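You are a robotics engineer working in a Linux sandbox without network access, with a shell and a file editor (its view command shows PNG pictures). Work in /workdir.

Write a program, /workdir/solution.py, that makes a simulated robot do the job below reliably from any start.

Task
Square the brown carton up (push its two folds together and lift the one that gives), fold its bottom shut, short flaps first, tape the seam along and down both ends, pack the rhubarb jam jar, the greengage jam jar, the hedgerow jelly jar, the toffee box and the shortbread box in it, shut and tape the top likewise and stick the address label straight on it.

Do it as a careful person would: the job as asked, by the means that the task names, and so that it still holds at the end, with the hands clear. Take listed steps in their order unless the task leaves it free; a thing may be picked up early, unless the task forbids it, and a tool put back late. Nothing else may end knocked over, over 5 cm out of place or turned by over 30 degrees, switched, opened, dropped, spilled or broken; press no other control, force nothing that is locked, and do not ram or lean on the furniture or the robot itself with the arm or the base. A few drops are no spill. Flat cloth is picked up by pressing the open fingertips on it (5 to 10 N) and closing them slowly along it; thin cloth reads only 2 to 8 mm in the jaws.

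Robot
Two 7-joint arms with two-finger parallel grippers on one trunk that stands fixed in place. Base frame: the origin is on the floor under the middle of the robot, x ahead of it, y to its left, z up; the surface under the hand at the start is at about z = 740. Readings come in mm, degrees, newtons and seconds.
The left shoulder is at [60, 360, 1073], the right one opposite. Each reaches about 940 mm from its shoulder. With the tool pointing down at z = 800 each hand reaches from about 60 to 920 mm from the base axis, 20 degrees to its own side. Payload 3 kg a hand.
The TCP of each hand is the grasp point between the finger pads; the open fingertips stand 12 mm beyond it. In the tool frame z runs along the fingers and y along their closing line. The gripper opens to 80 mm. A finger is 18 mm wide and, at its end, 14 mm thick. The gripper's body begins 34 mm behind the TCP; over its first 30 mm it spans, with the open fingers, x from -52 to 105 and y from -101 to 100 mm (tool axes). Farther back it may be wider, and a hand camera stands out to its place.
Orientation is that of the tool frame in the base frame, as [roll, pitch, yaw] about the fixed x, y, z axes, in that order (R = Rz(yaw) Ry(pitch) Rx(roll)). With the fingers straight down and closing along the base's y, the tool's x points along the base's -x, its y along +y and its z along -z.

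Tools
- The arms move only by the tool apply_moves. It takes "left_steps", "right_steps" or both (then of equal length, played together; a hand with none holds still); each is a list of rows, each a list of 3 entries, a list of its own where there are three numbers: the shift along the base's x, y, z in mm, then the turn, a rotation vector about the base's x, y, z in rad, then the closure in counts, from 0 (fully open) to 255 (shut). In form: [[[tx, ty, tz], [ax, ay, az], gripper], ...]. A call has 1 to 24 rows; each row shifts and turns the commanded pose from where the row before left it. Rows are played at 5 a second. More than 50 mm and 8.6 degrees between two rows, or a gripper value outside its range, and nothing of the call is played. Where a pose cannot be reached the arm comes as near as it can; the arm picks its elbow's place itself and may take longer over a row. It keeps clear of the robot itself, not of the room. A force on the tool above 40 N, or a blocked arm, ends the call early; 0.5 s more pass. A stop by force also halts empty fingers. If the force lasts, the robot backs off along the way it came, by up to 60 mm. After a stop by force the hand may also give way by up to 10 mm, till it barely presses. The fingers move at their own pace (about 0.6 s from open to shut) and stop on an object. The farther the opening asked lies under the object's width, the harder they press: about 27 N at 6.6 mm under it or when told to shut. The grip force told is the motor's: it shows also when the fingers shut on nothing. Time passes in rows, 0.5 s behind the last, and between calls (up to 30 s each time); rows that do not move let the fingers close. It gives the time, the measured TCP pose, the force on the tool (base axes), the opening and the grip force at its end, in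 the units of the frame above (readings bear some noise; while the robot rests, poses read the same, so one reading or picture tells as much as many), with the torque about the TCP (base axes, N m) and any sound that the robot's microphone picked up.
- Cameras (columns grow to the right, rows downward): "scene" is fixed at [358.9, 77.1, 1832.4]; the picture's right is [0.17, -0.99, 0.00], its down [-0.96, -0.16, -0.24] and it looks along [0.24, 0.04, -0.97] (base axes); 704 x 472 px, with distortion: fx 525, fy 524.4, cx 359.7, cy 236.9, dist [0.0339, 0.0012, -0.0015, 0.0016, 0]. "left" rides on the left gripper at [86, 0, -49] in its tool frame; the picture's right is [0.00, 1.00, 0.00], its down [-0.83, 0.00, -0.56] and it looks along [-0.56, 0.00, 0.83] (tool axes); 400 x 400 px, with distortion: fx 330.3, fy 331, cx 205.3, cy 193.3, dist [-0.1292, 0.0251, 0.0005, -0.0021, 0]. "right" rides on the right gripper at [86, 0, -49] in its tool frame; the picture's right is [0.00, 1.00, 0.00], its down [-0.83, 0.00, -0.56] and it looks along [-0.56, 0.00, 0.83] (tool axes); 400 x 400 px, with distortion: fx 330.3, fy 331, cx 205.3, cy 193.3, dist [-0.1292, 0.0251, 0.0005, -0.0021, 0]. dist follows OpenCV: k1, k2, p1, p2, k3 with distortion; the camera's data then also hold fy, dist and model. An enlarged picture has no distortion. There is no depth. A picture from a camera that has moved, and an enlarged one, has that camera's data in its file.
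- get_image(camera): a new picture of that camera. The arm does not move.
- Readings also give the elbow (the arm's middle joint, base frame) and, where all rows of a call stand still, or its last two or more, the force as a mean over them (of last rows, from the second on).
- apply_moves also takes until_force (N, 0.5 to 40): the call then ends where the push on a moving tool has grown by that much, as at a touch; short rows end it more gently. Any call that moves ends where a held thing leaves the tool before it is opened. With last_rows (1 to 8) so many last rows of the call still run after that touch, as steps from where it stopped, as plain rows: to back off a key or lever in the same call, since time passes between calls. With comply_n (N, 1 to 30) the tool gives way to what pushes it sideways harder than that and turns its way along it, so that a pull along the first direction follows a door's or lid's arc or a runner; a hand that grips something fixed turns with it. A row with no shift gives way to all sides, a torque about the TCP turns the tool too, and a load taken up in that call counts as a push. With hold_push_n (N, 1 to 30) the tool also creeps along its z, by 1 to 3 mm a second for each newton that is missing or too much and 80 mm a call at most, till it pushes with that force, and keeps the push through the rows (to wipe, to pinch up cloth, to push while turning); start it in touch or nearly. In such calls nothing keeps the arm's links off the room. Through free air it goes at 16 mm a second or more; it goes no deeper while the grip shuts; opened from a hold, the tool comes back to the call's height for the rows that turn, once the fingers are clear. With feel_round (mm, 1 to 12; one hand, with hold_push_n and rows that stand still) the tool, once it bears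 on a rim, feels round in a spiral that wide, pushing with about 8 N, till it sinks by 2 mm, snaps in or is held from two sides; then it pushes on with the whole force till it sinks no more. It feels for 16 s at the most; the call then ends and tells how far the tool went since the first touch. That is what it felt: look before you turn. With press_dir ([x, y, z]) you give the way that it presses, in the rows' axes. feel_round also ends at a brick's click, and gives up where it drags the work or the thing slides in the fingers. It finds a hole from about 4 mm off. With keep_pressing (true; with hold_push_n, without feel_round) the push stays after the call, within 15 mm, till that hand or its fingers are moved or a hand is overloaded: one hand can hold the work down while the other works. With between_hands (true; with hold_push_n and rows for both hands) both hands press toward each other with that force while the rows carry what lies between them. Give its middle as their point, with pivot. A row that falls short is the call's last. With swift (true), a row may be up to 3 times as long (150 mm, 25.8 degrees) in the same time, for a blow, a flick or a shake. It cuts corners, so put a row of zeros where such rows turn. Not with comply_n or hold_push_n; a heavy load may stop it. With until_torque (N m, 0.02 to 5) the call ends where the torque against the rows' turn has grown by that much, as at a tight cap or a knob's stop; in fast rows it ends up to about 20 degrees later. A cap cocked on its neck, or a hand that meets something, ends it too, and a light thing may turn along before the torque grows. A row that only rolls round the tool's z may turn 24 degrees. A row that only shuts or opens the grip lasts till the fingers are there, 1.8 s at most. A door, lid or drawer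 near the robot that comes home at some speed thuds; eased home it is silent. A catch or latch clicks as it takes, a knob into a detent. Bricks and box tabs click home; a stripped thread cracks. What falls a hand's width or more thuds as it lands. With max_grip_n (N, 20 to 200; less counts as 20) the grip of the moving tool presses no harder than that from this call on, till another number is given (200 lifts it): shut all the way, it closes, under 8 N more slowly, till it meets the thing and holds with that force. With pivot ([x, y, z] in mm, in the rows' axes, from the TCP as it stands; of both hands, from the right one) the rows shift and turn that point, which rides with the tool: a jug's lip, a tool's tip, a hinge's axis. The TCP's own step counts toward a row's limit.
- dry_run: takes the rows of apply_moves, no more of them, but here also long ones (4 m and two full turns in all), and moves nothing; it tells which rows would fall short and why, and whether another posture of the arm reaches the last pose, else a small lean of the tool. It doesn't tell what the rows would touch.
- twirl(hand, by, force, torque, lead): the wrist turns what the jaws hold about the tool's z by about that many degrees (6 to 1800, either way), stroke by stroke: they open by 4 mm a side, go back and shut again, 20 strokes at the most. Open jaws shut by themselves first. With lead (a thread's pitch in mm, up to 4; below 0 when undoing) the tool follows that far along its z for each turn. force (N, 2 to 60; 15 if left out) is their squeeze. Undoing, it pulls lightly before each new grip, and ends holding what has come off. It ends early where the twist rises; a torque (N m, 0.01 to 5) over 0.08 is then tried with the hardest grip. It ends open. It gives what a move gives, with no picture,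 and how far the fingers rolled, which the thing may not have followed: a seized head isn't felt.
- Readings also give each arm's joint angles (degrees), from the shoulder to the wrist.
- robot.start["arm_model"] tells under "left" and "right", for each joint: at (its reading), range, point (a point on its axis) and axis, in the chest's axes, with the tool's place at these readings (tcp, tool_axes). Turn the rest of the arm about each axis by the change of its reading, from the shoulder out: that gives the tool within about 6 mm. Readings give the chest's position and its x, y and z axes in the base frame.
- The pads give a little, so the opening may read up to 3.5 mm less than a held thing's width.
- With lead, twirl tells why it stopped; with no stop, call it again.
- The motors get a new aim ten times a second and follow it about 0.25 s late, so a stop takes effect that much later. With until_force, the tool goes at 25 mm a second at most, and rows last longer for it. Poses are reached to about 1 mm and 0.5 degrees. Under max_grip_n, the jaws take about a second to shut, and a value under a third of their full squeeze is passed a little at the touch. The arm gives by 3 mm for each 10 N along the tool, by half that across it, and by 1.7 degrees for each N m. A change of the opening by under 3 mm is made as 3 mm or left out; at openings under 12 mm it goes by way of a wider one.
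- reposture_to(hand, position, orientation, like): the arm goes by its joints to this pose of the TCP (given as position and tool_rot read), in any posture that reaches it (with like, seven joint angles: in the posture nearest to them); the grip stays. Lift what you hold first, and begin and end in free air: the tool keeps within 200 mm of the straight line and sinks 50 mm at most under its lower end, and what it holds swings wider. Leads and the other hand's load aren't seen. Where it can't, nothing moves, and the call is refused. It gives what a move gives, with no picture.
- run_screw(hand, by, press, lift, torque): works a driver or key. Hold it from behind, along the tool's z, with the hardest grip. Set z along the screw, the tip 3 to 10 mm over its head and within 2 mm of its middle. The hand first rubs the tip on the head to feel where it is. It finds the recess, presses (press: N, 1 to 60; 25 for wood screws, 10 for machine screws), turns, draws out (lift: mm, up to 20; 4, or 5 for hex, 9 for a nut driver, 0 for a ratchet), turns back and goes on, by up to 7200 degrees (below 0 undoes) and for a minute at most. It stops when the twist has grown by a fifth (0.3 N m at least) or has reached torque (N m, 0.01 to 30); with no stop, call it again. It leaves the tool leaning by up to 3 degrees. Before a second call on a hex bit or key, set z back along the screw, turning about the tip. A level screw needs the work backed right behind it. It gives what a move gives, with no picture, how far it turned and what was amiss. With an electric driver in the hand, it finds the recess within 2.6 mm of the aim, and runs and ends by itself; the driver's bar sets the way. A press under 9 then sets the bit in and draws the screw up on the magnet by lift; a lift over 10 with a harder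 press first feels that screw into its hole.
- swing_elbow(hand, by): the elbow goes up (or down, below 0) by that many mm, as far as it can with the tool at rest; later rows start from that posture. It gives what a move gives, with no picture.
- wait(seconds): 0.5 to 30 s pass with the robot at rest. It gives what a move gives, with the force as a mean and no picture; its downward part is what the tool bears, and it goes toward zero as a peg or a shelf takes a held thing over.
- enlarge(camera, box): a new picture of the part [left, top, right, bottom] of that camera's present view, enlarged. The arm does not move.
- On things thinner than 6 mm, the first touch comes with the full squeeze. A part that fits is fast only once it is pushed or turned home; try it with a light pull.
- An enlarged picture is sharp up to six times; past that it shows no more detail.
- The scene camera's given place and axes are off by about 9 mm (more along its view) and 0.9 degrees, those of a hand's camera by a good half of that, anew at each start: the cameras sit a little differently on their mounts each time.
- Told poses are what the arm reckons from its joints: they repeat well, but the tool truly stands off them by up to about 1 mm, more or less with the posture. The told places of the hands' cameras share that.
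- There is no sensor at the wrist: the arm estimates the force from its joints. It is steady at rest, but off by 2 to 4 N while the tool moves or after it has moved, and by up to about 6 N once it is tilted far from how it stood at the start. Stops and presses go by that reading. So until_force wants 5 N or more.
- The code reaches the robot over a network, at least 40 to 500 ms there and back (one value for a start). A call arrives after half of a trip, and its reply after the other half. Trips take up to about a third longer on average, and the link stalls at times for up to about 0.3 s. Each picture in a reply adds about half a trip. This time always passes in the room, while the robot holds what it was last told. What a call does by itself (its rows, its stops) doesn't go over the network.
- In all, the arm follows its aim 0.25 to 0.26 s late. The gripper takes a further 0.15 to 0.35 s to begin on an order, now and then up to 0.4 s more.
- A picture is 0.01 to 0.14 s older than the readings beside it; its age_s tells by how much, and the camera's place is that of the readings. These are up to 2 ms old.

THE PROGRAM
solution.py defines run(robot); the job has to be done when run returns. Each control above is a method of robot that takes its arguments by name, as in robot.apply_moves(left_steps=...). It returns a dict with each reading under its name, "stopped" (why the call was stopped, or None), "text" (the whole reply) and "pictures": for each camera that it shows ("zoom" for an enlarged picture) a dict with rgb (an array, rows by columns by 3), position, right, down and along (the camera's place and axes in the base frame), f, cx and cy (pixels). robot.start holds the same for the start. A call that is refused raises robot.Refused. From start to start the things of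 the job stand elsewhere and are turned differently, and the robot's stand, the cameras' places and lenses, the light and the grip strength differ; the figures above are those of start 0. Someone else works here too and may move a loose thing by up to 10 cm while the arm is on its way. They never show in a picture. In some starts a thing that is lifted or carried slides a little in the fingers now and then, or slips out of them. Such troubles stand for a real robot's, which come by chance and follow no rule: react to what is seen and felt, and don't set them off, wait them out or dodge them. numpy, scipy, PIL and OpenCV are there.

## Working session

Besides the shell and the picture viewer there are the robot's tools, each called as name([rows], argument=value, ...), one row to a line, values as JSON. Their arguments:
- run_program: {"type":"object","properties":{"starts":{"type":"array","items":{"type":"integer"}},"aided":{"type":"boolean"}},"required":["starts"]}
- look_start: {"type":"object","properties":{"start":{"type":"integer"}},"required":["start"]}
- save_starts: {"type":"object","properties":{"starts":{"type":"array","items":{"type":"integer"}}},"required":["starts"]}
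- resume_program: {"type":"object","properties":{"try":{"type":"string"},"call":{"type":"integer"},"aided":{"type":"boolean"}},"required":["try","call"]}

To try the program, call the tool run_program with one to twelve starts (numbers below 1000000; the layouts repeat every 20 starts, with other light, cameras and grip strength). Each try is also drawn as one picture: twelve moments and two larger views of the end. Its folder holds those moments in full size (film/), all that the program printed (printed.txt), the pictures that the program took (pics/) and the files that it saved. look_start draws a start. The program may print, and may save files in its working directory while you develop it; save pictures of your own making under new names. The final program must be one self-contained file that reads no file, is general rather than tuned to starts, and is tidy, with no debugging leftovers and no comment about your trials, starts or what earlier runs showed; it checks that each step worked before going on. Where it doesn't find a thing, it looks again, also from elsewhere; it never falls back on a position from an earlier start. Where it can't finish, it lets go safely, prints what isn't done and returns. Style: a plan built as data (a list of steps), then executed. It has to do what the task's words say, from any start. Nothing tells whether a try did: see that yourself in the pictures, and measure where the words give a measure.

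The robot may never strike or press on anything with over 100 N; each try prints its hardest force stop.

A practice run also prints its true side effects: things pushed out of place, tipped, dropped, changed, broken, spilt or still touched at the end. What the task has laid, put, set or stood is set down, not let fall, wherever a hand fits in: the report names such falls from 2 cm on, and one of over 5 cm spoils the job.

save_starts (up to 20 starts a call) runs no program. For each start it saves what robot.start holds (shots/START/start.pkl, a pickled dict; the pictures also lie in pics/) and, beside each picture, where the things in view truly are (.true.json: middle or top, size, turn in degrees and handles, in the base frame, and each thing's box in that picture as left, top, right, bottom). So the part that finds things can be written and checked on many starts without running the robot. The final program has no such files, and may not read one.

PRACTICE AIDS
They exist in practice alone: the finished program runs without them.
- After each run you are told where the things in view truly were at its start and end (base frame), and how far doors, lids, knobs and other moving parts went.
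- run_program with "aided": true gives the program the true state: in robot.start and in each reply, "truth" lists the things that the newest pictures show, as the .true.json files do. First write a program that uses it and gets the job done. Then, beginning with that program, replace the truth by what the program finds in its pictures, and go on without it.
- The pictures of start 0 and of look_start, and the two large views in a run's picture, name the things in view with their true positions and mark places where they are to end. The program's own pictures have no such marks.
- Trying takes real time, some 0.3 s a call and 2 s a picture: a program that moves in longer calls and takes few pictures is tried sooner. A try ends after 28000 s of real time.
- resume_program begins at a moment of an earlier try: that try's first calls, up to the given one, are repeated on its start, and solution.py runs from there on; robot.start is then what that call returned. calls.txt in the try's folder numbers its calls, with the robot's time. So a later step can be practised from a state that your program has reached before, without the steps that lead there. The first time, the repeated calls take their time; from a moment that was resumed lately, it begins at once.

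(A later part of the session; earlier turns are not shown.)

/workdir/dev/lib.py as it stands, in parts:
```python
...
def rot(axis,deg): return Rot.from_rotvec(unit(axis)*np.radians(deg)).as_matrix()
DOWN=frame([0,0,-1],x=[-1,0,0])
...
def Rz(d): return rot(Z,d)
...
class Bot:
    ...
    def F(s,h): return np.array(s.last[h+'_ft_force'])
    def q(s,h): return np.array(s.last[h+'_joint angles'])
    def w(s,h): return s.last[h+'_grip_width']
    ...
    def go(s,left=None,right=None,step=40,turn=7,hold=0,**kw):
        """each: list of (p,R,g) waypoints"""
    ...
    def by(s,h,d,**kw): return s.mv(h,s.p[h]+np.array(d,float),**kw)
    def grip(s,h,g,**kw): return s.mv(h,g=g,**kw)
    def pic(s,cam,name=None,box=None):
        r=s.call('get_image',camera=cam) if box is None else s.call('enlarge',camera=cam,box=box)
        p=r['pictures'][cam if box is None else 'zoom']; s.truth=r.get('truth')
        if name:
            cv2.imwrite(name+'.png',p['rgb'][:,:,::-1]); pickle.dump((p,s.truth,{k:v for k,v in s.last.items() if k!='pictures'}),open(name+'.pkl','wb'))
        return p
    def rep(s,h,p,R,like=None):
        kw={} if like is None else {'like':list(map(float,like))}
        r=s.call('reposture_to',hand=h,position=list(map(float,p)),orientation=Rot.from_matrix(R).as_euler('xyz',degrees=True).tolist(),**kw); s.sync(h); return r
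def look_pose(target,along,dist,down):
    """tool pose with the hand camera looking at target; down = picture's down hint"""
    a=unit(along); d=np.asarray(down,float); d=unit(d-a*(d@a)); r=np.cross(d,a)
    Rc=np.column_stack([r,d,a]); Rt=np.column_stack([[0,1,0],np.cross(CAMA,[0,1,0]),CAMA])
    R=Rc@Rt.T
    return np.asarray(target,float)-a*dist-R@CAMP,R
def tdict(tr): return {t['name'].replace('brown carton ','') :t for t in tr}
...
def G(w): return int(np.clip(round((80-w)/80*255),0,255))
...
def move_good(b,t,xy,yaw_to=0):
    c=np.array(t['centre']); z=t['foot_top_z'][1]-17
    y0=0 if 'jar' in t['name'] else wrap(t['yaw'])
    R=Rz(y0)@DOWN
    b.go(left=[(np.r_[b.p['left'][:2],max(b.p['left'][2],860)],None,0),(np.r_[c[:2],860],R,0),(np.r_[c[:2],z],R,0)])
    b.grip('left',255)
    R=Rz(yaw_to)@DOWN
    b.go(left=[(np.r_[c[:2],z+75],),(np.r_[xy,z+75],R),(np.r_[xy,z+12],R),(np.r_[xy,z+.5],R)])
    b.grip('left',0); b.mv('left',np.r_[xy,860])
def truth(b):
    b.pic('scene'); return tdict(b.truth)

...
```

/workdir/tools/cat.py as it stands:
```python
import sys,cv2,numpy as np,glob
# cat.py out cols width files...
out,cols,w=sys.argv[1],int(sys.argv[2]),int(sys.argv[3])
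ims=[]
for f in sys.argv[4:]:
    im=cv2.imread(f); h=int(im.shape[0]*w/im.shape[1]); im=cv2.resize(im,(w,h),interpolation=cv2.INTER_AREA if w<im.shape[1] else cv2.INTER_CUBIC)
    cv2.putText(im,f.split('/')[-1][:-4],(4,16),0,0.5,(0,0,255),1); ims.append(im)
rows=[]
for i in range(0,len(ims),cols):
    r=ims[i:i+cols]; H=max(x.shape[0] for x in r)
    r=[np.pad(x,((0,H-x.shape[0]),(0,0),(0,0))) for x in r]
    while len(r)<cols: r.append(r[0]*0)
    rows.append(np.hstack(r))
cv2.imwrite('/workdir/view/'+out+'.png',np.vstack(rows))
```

resume_program(try="040_start3", call=227, aided=true)

```text
start 3: the program ran to its end; ended at 855 s after 32 calls; force stops 0; side effects: none; picture: runs/041_start3/film.png
truly, at the start (base frame, mm): brown carton middle [604.0, 57.0, 742.0], turned -76.0 degrees; rhubarb jam jar middle [482.0, 299.0, 771.0], turned -50.0 degrees; brown carton inside top [560.0, 46.0, 823.0], turned -76.0 degrees; greengage jam jar middle [597.0, 236.0, 771.0], turned 162.0 degrees; hedgerow jelly jar middle [454.0, 211.0, 771.0], turned 11.0 degrees; toffee box middle [644.0, 324.0, 770.0], turned 15.0 degrees; shortbread box middle [739.0, 379.0, 767.0], turned -131.0 degrees; address label middle [685.0, -470.0, 815.0], turned -90.0 degrees; brown carton back bottom flap middle [554.0, -120.0, 751.0], turned to 0.0 degrees (shut 90.0, open 0.0); brown carton back wall middle [642.0, -98.0, 751.0], turned to 178.0 degrees (shut 90.0, open 0.0); brown carton left top flap middle [680.0, 112.0, 748.0], turned to 0.0 degrees (shut 90.0, open 0.0); brown carton left wall middle [595.0, 91.0, 748.0], turned to 2.0 degrees (shut 90.0, open 0.0); red tape gun middle [615.0, -311.0, 769.0], turned -1.0 degrees; brown carton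 front bottom flap middle [515.0, 35.0, 742.0], turned to 0.0 degrees (shut 90.0, open 0.0); brown carton left bottom flap middle [510.0, 70.0, 748.0], turned to 0.0 degrees (shut 90.0, open 0.0); brown carton front top flap middle [692.0, 79.0, 742.0], turned to 0.0 degrees (shut 90.0, open 0.0)
truly, at the end (base frame, mm): brown carton middle [549.0, 187.0, 792.0], turned 2.0 degrees; address label middle [685.0, -470.0, 815.0], turned -90.0 degrees; red tape gun middle [615.0, -313.0, 769.0], turned -1.0 degrees; brown carton back top flap middle [554.0, 64.0, 843.0], turned to 90.2 degrees (shut 90.0, open 0.0); brown carton right top flap middle [628.0, 108.0, 839.0], turned to 90.0 degrees (shut 90.0, open 0.0); brown carton front top flap middle [550.0, 146.0, 843.0], turned to 90.3 degrees (shut 90.0, open 0.0); brown carton left top flap middle [476.0, 103.0, 839.0], turned to 90.0 degrees (shut 90.0, open 0.0); label feeder middle [711.0, -470.0, 777.0], turned -90.0 degrees; brown carton right wall middle [669.0, 109.0, 792.0], turned to 89.4 degrees (shut 90.0, open 0.0); brown carton back wall middle [556.0, 23.0, 792.0], turned to 90.6 degrees (shut 90.0, open 0.0); brown carton left wall middle [435.0, 101.0, 792.0], turned to 89.4 degrees (shut 90.0, open 0.0); carton leaflet middle [931.0, 85.0, 873.0], turned -87.0 degrees
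truly, parts that move: brown carton back bottom flap turns from 90 (shut) to 0 (open) degrees: 0 at the start, 0 to 90 on the way, 90 at the end; brown carton back wall turns from 90 (shut) to 0 (open) degrees: 178 at the start, 90.5 to 178 on the way, 90.6 at the end; brown carton left top flap turns from 90 (shut) to 0 (open) degrees: 0 at the start, 0 to 91.3 on the way, 90 at the end; brown carton left wall turns from 90 (shut) to 0 (open) degrees: 2 at the start, 2 to 89.5 on the way, 89.4 at the end; brown carton front bottom flap turns from 90 (shut) to 0 (open) degrees: 0 at the start, 0 to 90 on the way, 90 at the end; brown carton left bottom flap turns from 90 (shut) to 0 (open) degrees: 0 at the start, 0 to 89.7 on the way, 89.7 at the end; brown carton front top flap turns from 90 (shut) to 0 (open) degrees: 0 at the start, -83.7 to 90.3 on the way, 90.3 at the end; brown carton right top flap turns from 90 (shut) to 0 (open) degrees: 91 at the start, 89.7 to 91.1 on the way, 90 at the end
35,18,-1 yaw179 t90 547,187,792 | L -2,2,19 | R 0,2,-2 M [0.14, -0.82, -0.5] w 21.8 [] 
    roller [128.6  -1.9 -58.3]
[9] up gun in tool 35,18,-0 yaw-179 t90 547,187,792 | L -2,2,19 | R 1,2,-6 M [0.28, -0.69, -0.36] w 21.8 [] 
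    roller [128.4  -2.   -8. ]
[10] corner gun in tool 35,18,-1 yaw19 t90 547,187,792 | L -2,2,19 | R -4,2,-4 M [0.23, -0.02, -0.51] w 21.8 [] 
    roller [114.3  -0.4  15. ]
[11] press gun in tool 35,18,-1 yaw8 t90 547,187,792 | L -2,2,19 | R -0,1,-0 M [0.21, -0.43, -0.33] w 21.8 [] 
    roller [118.   -0.4   8.4]
[12] top gun in tool 35,19,-1 yaw28 t90 547,187,792 | L -1,2,18 | R -2,1,7 M [0.06, 0.12, -0.38] w 21.8 [] 
    roller [42.4  0.2 11. ]
[15] left side (547,187,792 y2 t90) b90 f90 l90 r90 | 1,-3,19 | -3,1,5
[15]  t=804.9 stop=None
    l [548.  178.3 858.7] [-179.9   50.2   92.1] F [ 1.4 -2.8 19.4] w 79.6 0.2 q [ -34   26   44  134   63   36 -137]
    r [ 624.8  108.3 1032.6] [  83.4  -89.7 -171. ] F [-3.2  0.8  5.3] w 21.8 43.8 q [  2  36  30 100  96  60  42]
[16] top gun in tool 35,19,-2 yaw3 t90 547,187,792 | L 1,-3,19 | R -3,2,2 M [0.29, -0.21, -0.42] w 21.8 [] 
    roller [-31.8  -0.9  10.5]
[18] top gun in tool 36,20,-2 yaw2 t90 547,187,792 | L 1,-3,19 | R -2,2,-2 M [0.27, -0.3, -0.29] w 21.8 [] 
    roller [-107.4   -1.7    8.6]
[19] corner gun in tool 36,19,-2 yaw2 t90 547,187,792 | L 1,-3,18 | R -3,2,-4 M [0.16, 0.14, -0.29] w 21.8 [] 
    roller [-132.9   -2.8   -5.6]
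[20] wall gun in tool 37,19,-2 yaw2 t90 547,187,792 | L 1,-3,18 | R -11,2,-4 M [0.12, 0.67, -0.41] w 21.8 [] 
    roller [-132.7   -0.9  -12.8]
[21] down gun in tool 37,18,-1 yaw2 t90 547,187,792 | L 1,-3,18 | R -12,1,-3 M [0.09, 0.82, -0.48] w 21.8 [] 
    roller [-132.5   -1.6  -59.1]
[21]  t=825.0 stop=None
    l [547.9 178.4 858.7] [-179.9   50.2   92.1] F [ 1.1 -3.  18.3] w 79.6 0.0 q [ -34   26   44  134   63   36 -137]
    r [261.5  93.  875. ] [  90.2  -18.8 -177.7] F [-12.5   1.   -2.8] w 21.8 43.7 q [ 11  28  36 150 131  73 -76]
[22] cut gun in tool 36,18,-1 yaw2 t90 549,187,792 | L 1,-3,18 | R -8,2,-4 M [0.12, 0.7, -0.3] w 22.1 [] 
['heard: rip, snap']
[24] away gun in tool 35,18,-2 yaw2 t90 549,187,792 | L 1,-3,18 | R -3,0,-4 M [0.18, 0.16, -0.39] w 22.1 [] 
[27]  gun in tool 37,17,-1 yaw-1 t1 549,187,792 | L 2,-4,1 | R -1,-2,-5 M [-0.02, 0.05, 0.06] w 21.8 [] 
[28]  gun in tool 36,16,-1 yaw-1 t0 549,187,792 | L 2,-4,1 | R -0,-0,-2 M [0.01, 0.26, 0.01] w 21.8 [] 
[30]   549,187,792 | L 2,-4,0 | R -2,-2,0 M [0.29, -0.16, 0.02] w 80.1 []
```

```bash
cd /workdir
python tools/cat.py out 2 600 runs/041_start3/l0.png runs/041_start3/film/11*; tail -3 runs/041_start3/calls.txt
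```

```text
257 850.6 s apply_moves
258 854.5 s apply_moves
259 854.6 s get_image
```

View /workdir/view/out.png

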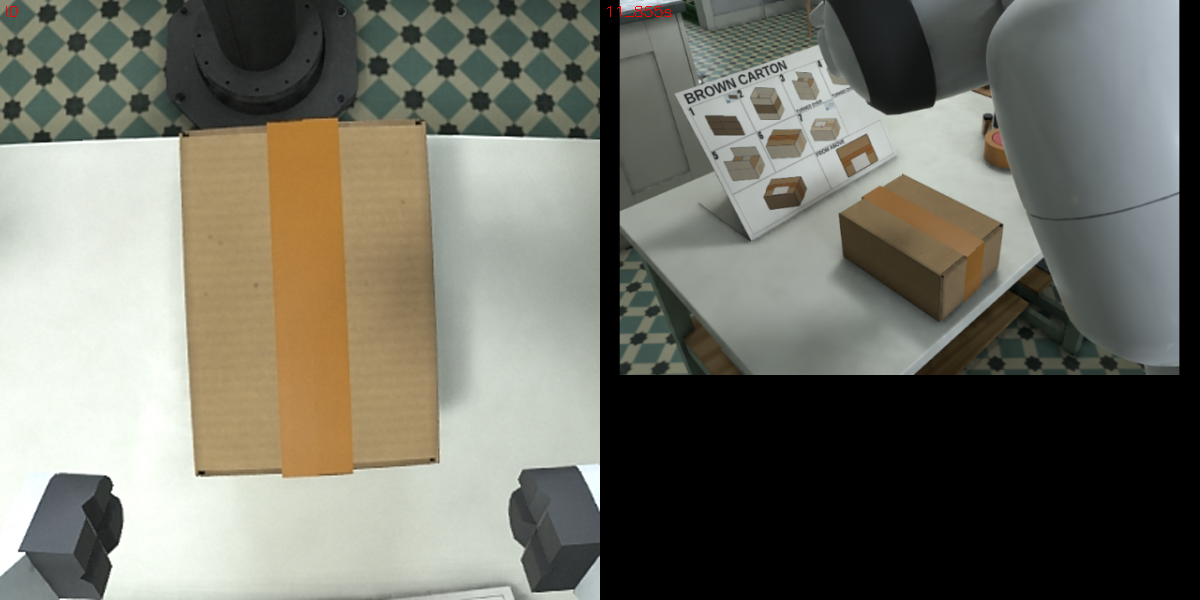

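```bash
cd /workdir; cat > solution.py <<'E'
import sys; sys.path.insert(0,'/workdir/dev')
from lib import *
def lt(b,tag):
    t=tdict(b.last.get('truth') or []).get('address label'); print(b.n,tag,t and (t['centre'],t['yaw'],t['tilt'],t['foot_top_z']),b.F('right'),b.w('right'),b.q('right').round(),[l for l in b.last['text'].split('\n') if 'hear' in l])
def run(robot):
    b=Bot(robot); b.g['left']=b.g['right']=0
    b.rep('right',[520,-400,1050],Rz(90)@DOWN,[0,0,0,130,0,50,-90])
    b.rep('left',[480,150,1050],DOWN,[0,0,0,130,0,50,0])
    R=rot(Y,-45)@Rz(90)@DOWN; p=np.array([637,-470,824.])
    b.go(right=[(p+[-45,0,80],R,G(44)),(p+[-45,0,0],),(p,)],step=20,hold=2); lt(b,'at')
    b.pic('right','r0'); b.grip('right',255); lt(b,'grip'); b.pic('right','r1')
    b.go(right=[(p+[5,0,30],)],step=6,hold=1); lt(b,'30'); b.pic('right','r2')
    b.go(right=[(p+[20,0,70],)],step=6,hold=1); lt(b,'70'); b.pic('right','r3')
    b.go(right=[(p+[30,0,140],)],step=8,hold=1); lt(b,'140'); b.pic('right','r4')
    b.go(right=[([520,-150,1000],)],hold=3); lt(b,'free')
    b.go(left=look_pose([550,-150,970],[0,-1,-.25],330,[0,0,-1])); b.pic('left','l0'); lt(b,'')
E
```

```text
(no output)
```

resume_program(try="041_start3", call=259, aided=true)

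```text
start 3: the program ran to its end; ended at 878 s after 15 calls; force stops 1, the hardest at 40 N; side effects: parcel label is still touched; parcel front top is still touched; picture: runs/042_start3/film.png
truly, at the start (base frame, mm): brown carton middle [604.0, 57.0, 742.0], turned -76.0 degrees; rhubarb jam jar middle [482.0, 299.0, 771.0], turned -50.0 degrees; brown carton inside top [560.0, 46.0, 823.0], turned -76.0 degrees; greengage jam jar middle [597.0, 236.0, 771.0], turned 162.0 degrees; hedgerow jelly jar middle [454.0, 211.0, 771.0], turned 11.0 degrees; toffee box middle [644.0, 324.0, 770.0], turned 15.0 degrees; shortbread box middle [739.0, 379.0, 767.0], turned -131.0 degrees; address label middle [685.0, -470.0, 815.0], turned -90.0 degrees; brown carton back bottom flap middle [554.0, -120.0, 751.0], turned to 0.0 degrees (shut 90.0, open 0.0); brown carton back wall middle [642.0, -98.0, 751.0], turned to 178.0 degrees (shut 90.0, open 0.0); brown carton left top flap middle [680.0, 112.0, 748.0], turned to 0.0 degrees (shut 90.0, open 0.0); brown carton left wall middle [595.0, 91.0, 748.0], turned to 2.0 degrees (shut 90.0, open 0.0); red tape gun middle [615.0, -311.0, 769.0], turned -1.0 degrees; brown carton front bottom flap middle [515.0, 35.0, 742.0], turned to 0.0 degrees (shut 90.0, open 0.0); brown carton left bottom flap middle [510.0, 70.0, 748.0], turned to 0.0 degrees (shut 90.0, open 0.0); brown carton front top flap middle [692.0, 79.0, 742.0], turned to 0.0 degrees (shut 90.0, open 0.0)
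truly, at the end (base frame, mm): brown carton middle [598.0, 220.0, 792.0], turned -32.0 degrees; shortbread box middle [576.0, 106.0, 774.0], turned 148.0 degrees; address label middle [555.0, -149.0, 952.0], turned -90.0 degrees; brown carton back top flap middle [523.0, 98.0, 878.0], turned to 29.7 degrees (shut 90.0, open 0.0); brown carton front top flap middle [584.0, 197.0, 873.0], turned to 41.7 degrees (shut 90.0, open 0.0); brown carton right top flap middle [620.0, 110.0, 842.0], turned to 86.2 degrees (shut 90.0, open 0.0); brown carton left top flap middle [490.0, 191.0, 842.0], turned to 86.5 degrees (shut 90.0, open 0.0); brown carton back wall middle [512.0, 81.0, 792.0], turned to 90.2 degrees (shut 90.0, open 0.0); brown carton right wall middle [654.0, 89.0, 792.0], turned to 89.8 degrees (shut 90.0, open 0.0); brown carton left wall middle [456.0, 212.0, 792.0], turned to 89.8 degrees (shut 90.0, open 0.0); brown carton back bottom flap middle [534.0, 115.0, 742.0], turned to 90.0 degrees (shut 90.0, open 0.0); brown carton right bottom flap middle [620.0, 110.0, 745.0], turned to 89.7 degrees (shut 90.0, open 0.0); red tape gun middle [637.0, -227.0, 769.0], turned -41.0 degrees; carton leaflet middle [931.0, 85.0, 873.0], turned -87.0 degrees; label feeder middle [714.0, -470.0, 777.0], turned -90.0 degrees
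truly, parts that move: brown carton back bottom flap turns from 90 (shut) to 0 (open) degrees: 0 at the start, 0 to 90 on the way, 90 at the end; brown carton back wall turns from 90 (shut) to 0 (open) degrees: 178 at the start, 90.2 to 178 on the way, 90.2 at the end; brown carton left top flap turns from 90 (shut) to 0 (open) degrees: 0 at the start, 0 to 90 on the way, 86.5 at the end; brown carton left wall turns from 90 (shut) to 0 (open) degrees: 2 at the start, 2 to 89.8 on the way, 89.8 at the end; brown carton front bottom flap turns from 90 (shut) to 0 (open) degrees: 0 at the start, 0 to 0 on the way, 0 at the end; brown carton left bottom flap turns from 90 (shut) to 0 (open) degrees: 0 at the start, 0 to 89.7 on the way, 89.7 at the end; brown carton front top flap turns from 90 (shut) to 0 (open) degrees: 0 at the start, 0 to 90.3 on the way, 41.7 at the end; brown carton back top flap turns from 90 (shut) to 0 (open) degrees: 90.3 at the start, 29.7 to 90.3 on the way, 29.7 at the end
3 at ([685.0, -470.0, 815.0], -90.0, 0, [814.0, 816.0]) [-0.4 -1.4 -0.8] 43.4 [  92.  -71. -114.  126. -139.   30.  -18.] []
STOP stopped in row 1 (right hand): the force on the tool passed its limit at 40
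5 grip ([691.0, -470.0, 826.0], -90.0, 0, [815.0, 838.0]) [ 9.1 -1.3 11.7] 1.0 [  91.  -71. -113.  126. -140.   30.  -17.] []
7 30 ([693.0, -471.0, 832.0], -90.0, 12, [815.0, 850.0]) [-0.1 -1.9 -2.3] 0.3 [  92.  -68. -112.  126. -135.   29.  -19.] []
9 70 ([700.0, -471.0, 853.0], -90.0, 42, [815.0, 890.0]) [ 0.2 -0.4 -2.3] 0.3 [  92.  -64. -109.  126. -127.   28.  -22.] []
11 140 ([701.0, -470.0, 915.0], -90.0, 55, [870.0, 960.0]) [ 0.3 -1.  -0.6] 0.3 [  90.  -57. -103.  126. -113.   27.  -29.] []
13 free ([555.0, -149.0, 952.0], -90.0, 55, [907.0, 997.0]) [-0.5 -2.4 -0.5] 0.3 [ 105.  -45.  -77.  148. -108.   54.   10.] []
15  ([555.0, -149.0, 952.0], -90.0, 55, [907.0, 997.0]) [-0.9  0.  -1.2] 0.3 [ 105.  -45.  -77.  148. -108.   54.   10.] []
```

```bash
cd /workdir; d=$(ls -d runs/*_start3 | tail -1); python tools/cat.py out 3 420 $d/r[0-4].png $d/l0.png
```

```text
(no output)
```

View /workdir/view/out.png

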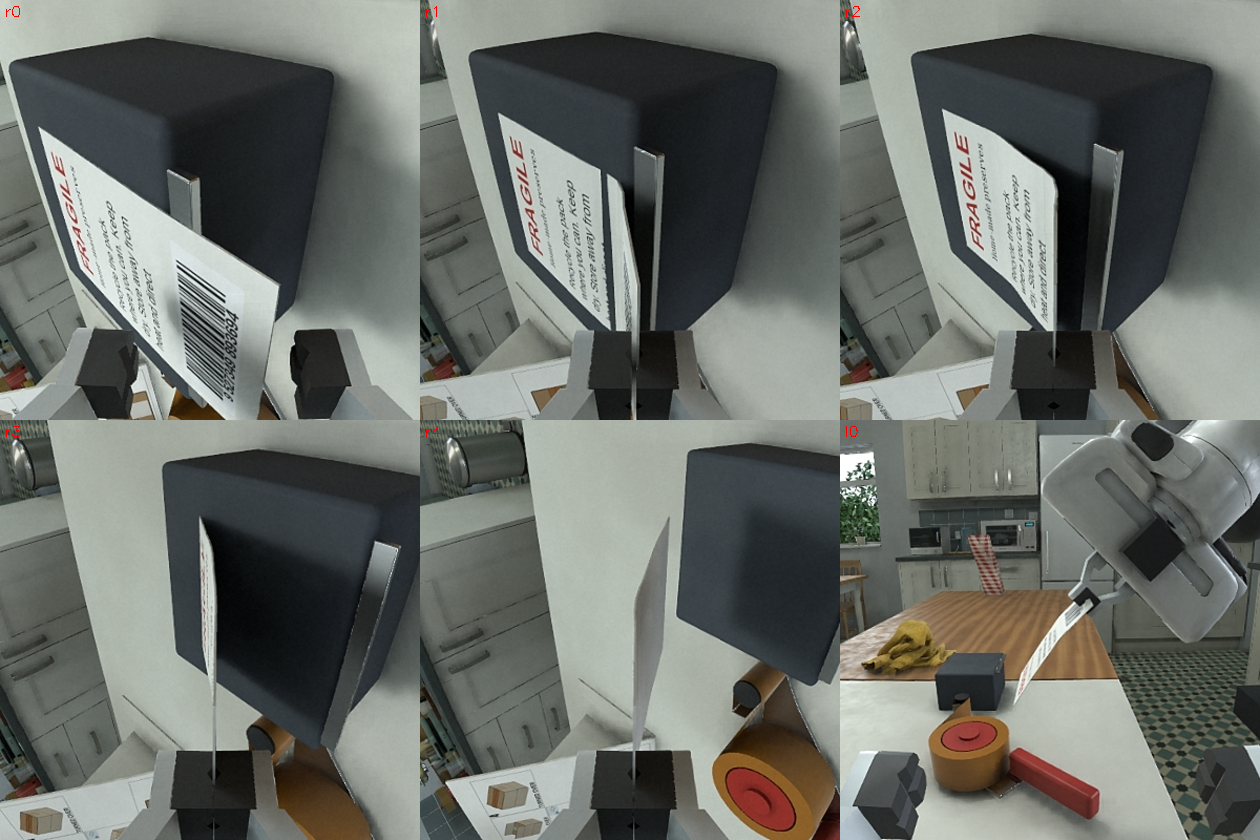

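```bash
cd /workdir; d=runs/042_start3; ls $d/film; python tools/cat.py out 3 420 $d/film/0[3-9]* $d/film/1[01]*;  paste <(cut -c1-40 runs/041_start3/calls.txt) <(cut -c1-60 $d/calls.txt) | awk '{d=$2-$6; if ((d-p)^2>0.05) print; p=d}' | head
```

```text
00_760s.png
01_760s.png
02_801s.png
03_801s.png
04_801s.png
05_801s.png
06_844s.png
07_844s.png
08_844s.png
09_844s.png
10_878s.png
11_878s.png
233 777.3 s apply_moves	233 775.2 s apply_moves
234 782.2 s apply_moves	234 778.7 s apply_moves
251 836.4 s apply_moves	251 834.0 s apply_moves
253 843.6 s apply_moves	253 838.7 s apply_moves
257 850.6 s apply_moves	257 847.7 s apply_moves
	260 853.7 s reposture_to
	261 856.2 s reposture_to
	262 862.5 s apply_moves
	264 864.5 s apply_moves
	266 865.9 s apply_moves
```

View /workdir/view/out.png

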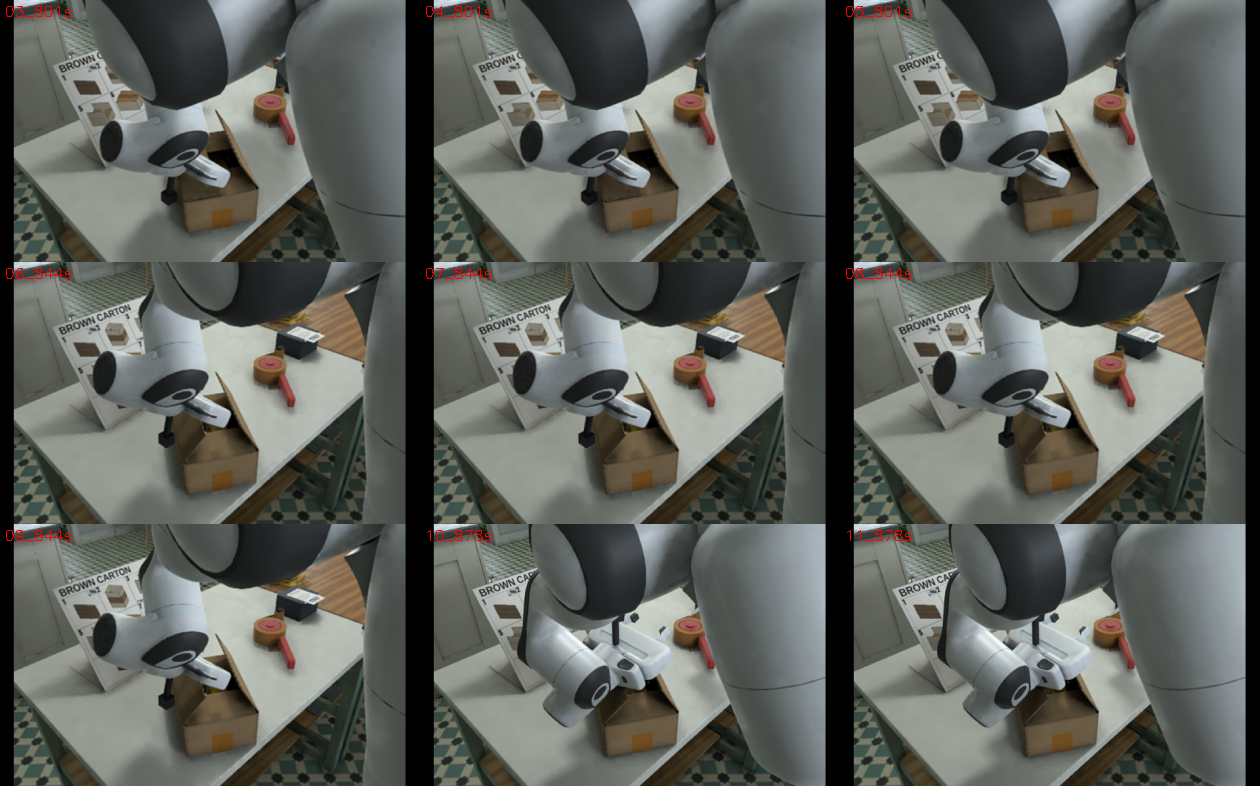

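```bash
cd /workdir
cat > solution.py <<'E'
import sys; sys.path.insert(0,'/workdir/dev')
from lib import *
def lt(b,tag):
    t=tdict(b.last.get('truth') or []).get('address label'); print(b.n,tag,t and (t['centre'],t['yaw'],t['tilt'],t['foot_top_z']),b.F('right'),b.w('right'),b.q('right').round(),[l for l in b.last['text'].split('\n') if 'hear' in l])
def run(robot):
    b=Bot(robot); b.g['left']=b.g['right']=0
    T=truth(b); t=T['brown carton']; print(t)
    if abs(t['yaw']-2)>2 or abs(t['centre'][0]-549)>4: return
    yaw=t['yaw']; Q=Rz(yaw); c=np.array(t['centre'])-Q@[0,81.7,0]; c[2]=845
    b.rep('right',[520,-400,1050],Rz(90)@DOWN,[0,0,0,130,0,50,-90])
    b.rep('left',[560,380,1050],Rz(-90)@DOWN,[0,0,0,130,0,50,-90])
    b.go(left=look_pose(c+[0,-38,10],[0,-1,-.45],330,[0,0,-1]))
    RP=lambda a: rot(Y,-(90-a))@Rz(90)@DOWN
    R=RP(50); p=np.array([640,-470,829.])
    b.go(right=[(p+[-45,0,80],R,G(50)),(p+[-45,0,0],),(p,)],step=20,hold=2); lt(b,'at')
    b.go(right=(p+[8,0,22],),step=5,hold=1); lt(b,'lift'); b.pic('right','r0'); b.grip('right',255); lt(b,'grip'); b.pic('right','r1')
    b.go(right=[(p+[25,0,70],),(p+[35,0,140],)],step=8,hold=1); lt(b,'140')
    e=c+Q@[57,-38,0]
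    P=lambda d,z,a:(e+Q@[-d,0,z],Q@RP(a))
    b.go(right=[([560,-200,1000],),P(75,110,40),P(75,80,40)],hold=2); lt(b,'over'); b.pic('left','l0')
    b.go(right=[P(75,68,40)],step=4,hold=1); lt(b,68); b.pic('left','l1')
    b.go(right=[P(88,48,45)],step=4,hold=1); lt(b,48); b.pic('left','l2')
    b.go(right=[P(95,30,50)],step=4,hold=1); lt(b,30); b.pic('left','l3')
E
```

```text
(no output)
```

resume_program(try="041_start3", call=258, aided=true)

```text
start 3: the program ran to its end; ended at 889 s after 19 calls; force stops 0; side effects: parcel label is still touched; picture: runs/043_start3/film.png
truly, at the start (base frame, mm): brown carton middle [604.0, 57.0, 742.0], turned -76.0 degrees; rhubarb jam jar middle [482.0, 299.0, 771.0], turned -50.0 degrees; brown carton inside top [560.0, 46.0, 823.0], turned -76.0 degrees; greengage jam jar middle [597.0, 236.0, 771.0], turned 162.0 degrees; hedgerow jelly jar middle [454.0, 211.0, 771.0], turned 11.0 degrees; toffee box middle [644.0, 324.0, 770.0], turned 15.0 degrees; shortbread box middle [739.0, 379.0, 767.0], turned -131.0 degrees; address label middle [685.0, -470.0, 815.0], turned -90.0 degrees; brown carton back bottom flap middle [554.0, -120.0, 751.0], turned to 0.0 degrees (shut 90.0, open 0.0); brown carton back wall middle [642.0, -98.0, 751.0], turned to 178.0 degrees (shut 90.0, open 0.0); brown carton left top flap middle [680.0, 112.0, 748.0], turned to 0.0 degrees (shut 90.0, open 0.0); brown carton left wall middle [595.0, 91.0, 748.0], turned to 2.0 degrees (shut 90.0, open 0.0); red tape gun middle [615.0, -311.0, 769.0], turned -1.0 degrees; brown carton front bottom flap middle [515.0, 35.0, 742.0], turned to 0.0 degrees (shut 90.0, open 0.0); brown carton left bottom flap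 middle [510.0, 70.0, 748.0], turned to 0.0 degrees (shut 90.0, open 0.0); brown carton front top flap middle [692.0, 79.0, 742.0], turned to 0.0 degrees (shut 90.0, open 0.0)
truly, at the end (base frame, mm): brown carton middle [547.0, 186.0, 792.0], turned 2.0 degrees; address label middle [566.0, 69.0, 860.0], turned -88.0 degrees; brown carton back top flap middle [551.0, 63.0, 843.0], turned to 90.1 degrees (shut 90.0, open 0.0); brown carton left top flap middle [473.0, 103.0, 839.0], turned to 89.9 degrees (shut 90.0, open 0.0); brown carton front top flap middle [548.0, 146.0, 843.0], turned to 90.2 degrees (shut 90.0, open 0.0); brown carton back wall middle [553.0, 23.0, 792.0], turned to 90.6 degrees (shut 90.0, open 0.0); brown carton left wall middle [433.0, 101.0, 792.0], turned to 89.4 degrees (shut 90.0, open 0.0); brown carton right top flap middle [626.0, 106.0, 839.0], turned to 89.9 degrees (shut 90.0, open 0.0); brown carton front bottom flap middle [548.0, 146.0, 742.0], turned to 90.0 degrees (shut 90.0, open 0.0); brown carton right wall middle [666.0, 108.0, 792.0], turned to 89.4 degrees (shut 90.0, open 0.0); carton leaflet middle [931.0, 85.0, 873.0], turned -87.0 degrees; red tape gun middle [615.0, -313.0, 769.0], turned -1.0 degrees
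truly, parts that move: brown carton back bottom flap turns from 90 (shut) to 0 (open) degrees: 0 at the start, 0 to 0 on the way, 0 at the end; brown carton back wall turns from 90 (shut) to 0 (open) degrees: 178 at the start, 90.5 to 178 on the way, 90.6 at the end; brown carton left top flap turns from 90 (shut) to 0 (open) degrees: 0 at the start, 0 to 90 on the way, 89.9 at the end; brown carton left wall turns from 90 (shut) to 0 (open) degrees: 2 at the start, 2 to 89.5 on the way, 89.4 at the end; brown carton front bottom flap turns from 90 (shut) to 0 (open) degrees: 0 at the start, 0 to 90 on the way, 90 at the end; brown carton left bottom flap turns from 90 (shut) to 0 (open) degrees: 0 at the start, 0 to 0 on the way, 0 at the end; brown carton front top flap turns from 90 (shut) to 0 (open) degrees: 0 at the start, 0 to 90.3 on the way, 90.2 at the end; brown carton back top flap turns from 90 (shut) to 0 (open) degrees: 90.3 at the start, 90.1 to 90.3 on the way, 90.1 at the end
{'name': 'brown carton', 'centre': [549.0, 187.0, 792.0], 'size': [230.0, 101.0, 4.0], 'yaw': 2.0, 'tilt': 90, 'foot_top_z': [742.0, 843.0]}
6 at None [-1.  -1.2 -0.6] 49.9 [  47.   45.  -54.  125.  128.   31. -196.] []
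7 lift None [ 0.  -2.  -2.3] 49.9 [  48.   42.  -55.  125.  123.   29. -193.] []
9 grip ([700.0, -470.0, 833.0], -90.0, 10, [815.0, 851.0]) [-1.4 -0.7 -0.1] 0.0 [  47.   42.  -55.  125.  123.   30. -193.] []
11 140 ([707.0, -469.0, 922.0], -90.0, 59, [874.0, 969.0]) [-0.3 -0.5  0. ] 0.3 [  53.   28.  -62.  124.   96.   22. -173.] []
12 over ([576.0, 70.0, 885.0], -88.0, 47, [845.0, 925.0]) [-1.  -1.8 -1.7] 0.3 [117.  66. -68. 122.  70.   9. -80.] []
14 68 ([582.0, 70.0, 879.0], -88.0, 38, [845.0, 913.0]) [-0.3 -1.6 -1.6] 0.3 [116.  66. -66. 121.  71.   8. -80.] []
16 48 ([572.0, 69.0, 869.0], -88.0, 25, [845.0, 894.0]) [-1.  -0.6 -0.3] 0.3 [116.  63. -64. 122.  70.  11. -81.] []
18 30 ([566.0, 69.0, 860.0], -88.0, 1, [845.0, 875.0]) [ 2.1 -2.1 -0.8] 0.3 [115.  63. -63. 121.  71.  15. -81.] []
```

```bash
cd /workdir; d=$(ls -d runs/*_start3 | tail -1); python tools/cat.py out 3 420 $d/r[0-1].png $d/l[0-3].png
```

```text
(no output)
```

View /workdir/view/out.png

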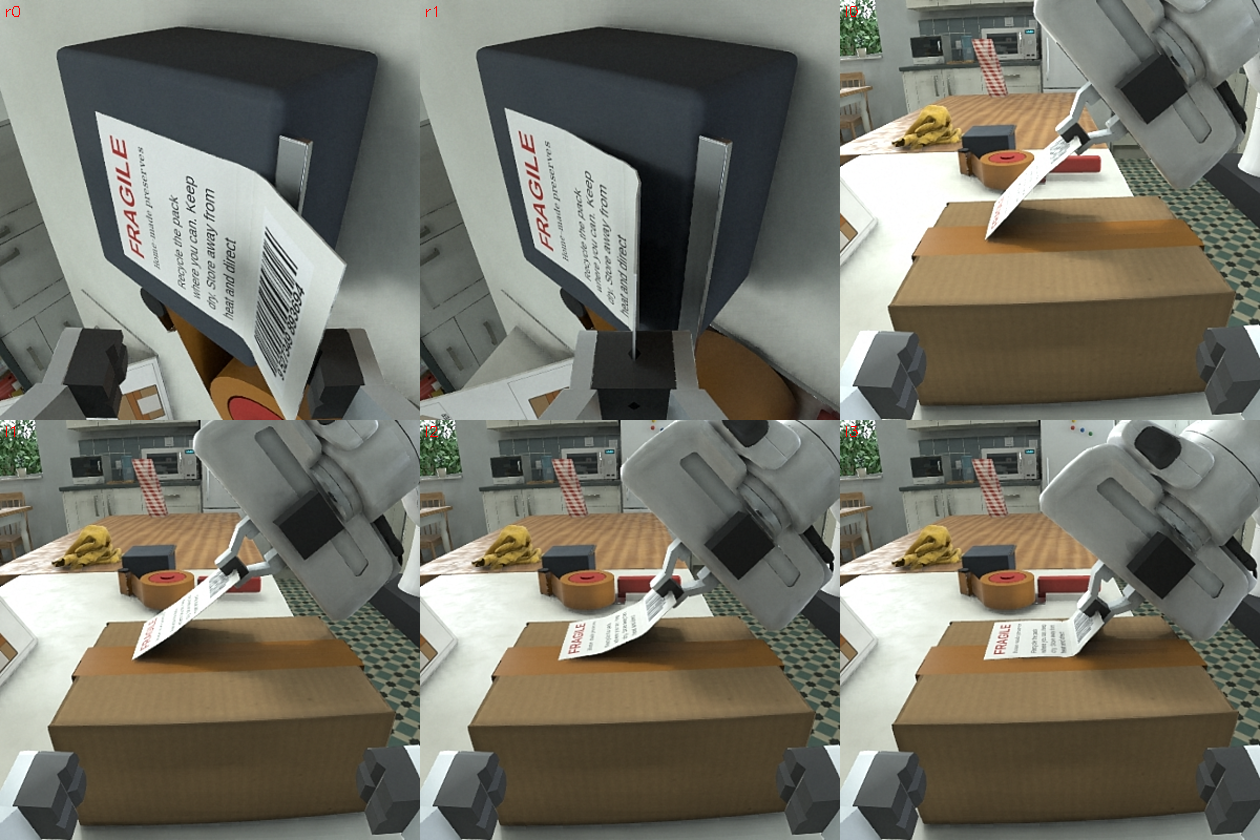

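```bash
cd /workdir
cat > solution.py <<'E'
import sys; sys.path.insert(0,'/workdir/dev')
from lib import *
def lt(b,tag):
    t=tdict(b.last.get('truth') or []).get('address label'); print(b.n,tag,t and (t['centre'],t['yaw'],t['tilt'],t['foot_top_z']),b.F('right'),b.w('right'),b.q('right').round(),[l for l in b.last['text'].split('\n') if 'hear' in l])
def run(robot):
    b=Bot(robot); b.g['left']=0; b.g['right']=255
    Q=Rz(2); c=np.array([550,104.5,845]); lt(b,'')
    b.grip('right',G(12)); lt(b,'open'); b.pic('left','l0')
    b.by('right',[-8,0,0],step=3,hold=1); lt(b,'-8'); b.pic('left','l1')
    b.by('right',[-15,0,5],step=3,hold=1); lt(b,'-23'); b.pic('left','l2')
    b.by('right',[-20,0,60],step=10,hold=1); lt(b,'up'); b.pic('left','l3')
    R=Q@rot(X,20)@Rz(90)@DOWN
    b.go(right=[(c+Q@[16,-38,70],R,G(24))])
    b.go(right=[(c+Q@[35,-38,20],),(c+Q@[35,-38,10],)],step=5,hold=3); lt(b,'press'); b.pic('left','l4')
    b.go(right=[(c+Q@[-10,-38,10],)],step=5,hold=3); lt(b,'wipe')
    b.by('right',[0,-50,120]); b.pic('left','l5'); lt(b,'end')
E
```

```text
(no output)
```

resume_program(try="043_start3", call=277, aided=true)

```text
start 3: the program ran to its end; ended at 904 s after 14 calls; force stops 0; side effects: none; picture: runs/044_start3/film.png
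truly, at the start (base frame, mm): brown carton middle [604.0, 57.0, 742.0], turned -76.0 degrees; rhubarb jam jar middle [482.0, 299.0, 771.0], turned -50.0 degrees; brown carton inside top [560.0, 46.0, 823.0], turned -76.0 degrees; greengage jam jar middle [597.0, 236.0, 771.0], turned 162.0 degrees; hedgerow jelly jar middle [454.0, 211.0, 771.0], turned 11.0 degrees; toffee box middle [644.0, 324.0, 770.0], turned 15.0 degrees; shortbread box middle [739.0, 379.0, 767.0], turned -131.0 degrees; address label middle [685.0, -470.0, 815.0], turned -90.0 degrees; brown carton back bottom flap middle [554.0, -120.0, 751.0], turned to 0.0 degrees (shut 90.0, open 0.0); brown carton back wall middle [642.0, -98.0, 751.0], turned to 178.0 degrees (shut 90.0, open 0.0); brown carton left top flap middle [680.0, 112.0, 748.0], turned to 0.0 degrees (shut 90.0, open 0.0); brown carton left wall middle [595.0, 91.0, 748.0], turned to 2.0 degrees (shut 90.0, open 0.0); red tape gun middle [615.0, -311.0, 769.0], turned -1.0 degrees; brown carton front bottom flap middle [515.0, 35.0, 742.0], turned to 0.0 degrees (shut 90.0, open 0.0); brown carton left bottom flap middle [510.0, 70.0, 748.0], turned to 0.0 degrees (shut 90.0, open 0.0); brown carton front top flap middle [692.0, 79.0, 742.0], turned to 0.0 degrees (shut 90.0, open 0.0)
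truly, at the end (base frame, mm): brown carton middle [574.0, 211.0, 792.0], turned -37.0 degrees; greengage jam jar middle [591.0, 127.0, 778.0], turned 126.0 degrees; hedgerow jelly jar middle [539.0, 166.0, 774.0], turned -25.0 degrees; shortbread box middle [541.0, 99.0, 774.0], turned 143.0 degrees; address label middle [605.0, -6.0, 764.0], turned -65.0 degrees; brown carton front top flap middle [560.0, 194.0, 877.0], turned to 32.5 degrees (shut 90.0, open 0.0); brown carton back top flap middle [489.0, 98.0, 877.0], turned to 32.8 degrees (shut 90.0, open 0.0); brown carton left top flap middle [464.0, 192.0, 842.0], turned to 85.4 degrees (shut 90.0, open 0.0); brown carton right top flap middle [585.0, 100.0, 842.0], turned to 85.5 degrees (shut 90.0, open 0.0); brown carton left wall middle [431.0, 216.0, 792.0], turned to 89.8 degrees (shut 90.0, open 0.0); brown carton back wall middle [475.0, 80.0, 792.0], turned to 90.2 degrees (shut 90.0, open 0.0); brown carton right wall middle [618.0, 75.0, 792.0], turned to 89.8 degrees (shut 90.0, open 0.0); brown carton right bottom flap middle [585.0, 100.0, 745.0], turned to 89.7 degrees (shut 90.0, open 0.0); brown carton back bottom flap middle [500.0, 113.0, 742.0], turned to 90.0 degrees (shut 90.0, open 0.0); red tape gun middle [637.0, -227.0, 769.0], turned -41.0 degrees; carton leaflet middle [931.0, 85.0, 873.0], turned -87.0 degrees
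truly, parts that move: brown carton back bottom flap turns from 90 (shut) to 0 (open) degrees: 0 at the start, 0 to 90 on the way, 90 at the end; brown carton back wall turns from 90 (shut) to 0 (open) degrees: 178 at the start, 90.2 to 178 on the way, 90.2 at the end; brown carton left top flap turns from 90 (shut) to 0 (open) degrees: 0 at the start, 0 to 90 on the way, 85.4 at the end; brown carton left wall turns from 90 (shut) to 0 (open) degrees: 2 at the start, 2 to 89.8 on the way, 89.8 at the end; brown carton front bottom flap turns from 90 (shut) to 0 (open) degrees: 0 at the start, 0 to 90 on the way, 90 at the end; brown carton left bottom flap turns from 90 (shut) to 0 (open) degrees: 0 at the start, 0 to 89.7 on the way, 89.7 at the end; brown carton front top flap turns from 90 (shut) to 0 (open) degrees: 0 at the start, 0 to 32.8 on the way, 32.5 at the end; brown carton back top flap turns from 90 (shut) to 0 (open) degrees: 29.7 at the start, 29.7 to 90.3 on the way, 32.8 at the end
0  ([567.0, 60.0, 864.0], -88.0, 1, [849.0, 879.0]) [ 2.5 -2.   6. ] 0.5 [115.  62. -63. 122.  70.  14. -81.] []
1 open ([564.0, 60.0, 888.0], -81.0, 36, [855.0, 921.0]) [-1.5 -2.1 -2.6] 12.5 [115.  62. -63. 122.  70.  13. -81.] []
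3 -8 ([557.0, 63.0, 884.0], -77.0, 39, [849.0, 919.0]) [-1.1 -2.2 -0.8] 10.1 [117.  62. -64. 123.  69.  14. -79.] []
5 -23 ([541.0, 67.0, 886.0], -72.0, 39, [847.0, 925.0]) [ 1.  -0.3 -0.4] 12.5 [119.  61. -64. 125.  69.  14. -79.] []
7 up ([524.0, 71.0, 918.0], -88.0, 39, [882.0, 954.0]) [ 0.  -1.3 -0.6] 12.2 [129.  60. -75. 130.  62.  21. -75.] []
10 press ([614.0, 2.0, 773.0], -99.0, 58, [740.0, 806.0]) [-6.7  3.5 11.8] 23.9 [ 81.  50. -52. 101.  73.  56. -99.] []
12 wipe ([609.0, -2.0, 773.0], -85.0, 58, [740.0, 807.0]) [ 4.2 -1.4 10.1] 24.2 [  87.   46.  -54.  110.   74.   52. -100.] []
14 end ([605.0, -5.0, 765.0], -66.0, 38, [740.0, 790.0]) [-1.  -1.2  0.7] 24.2 [ 98.  32. -69. 116.  60.  57. -95.] []
```

```bash
cd /workdir; d=$(ls -d runs/*_start3 | tail -1); python tools/cat.py out 3 420 $d/l[0-5].png
```

```text
(no output)
```

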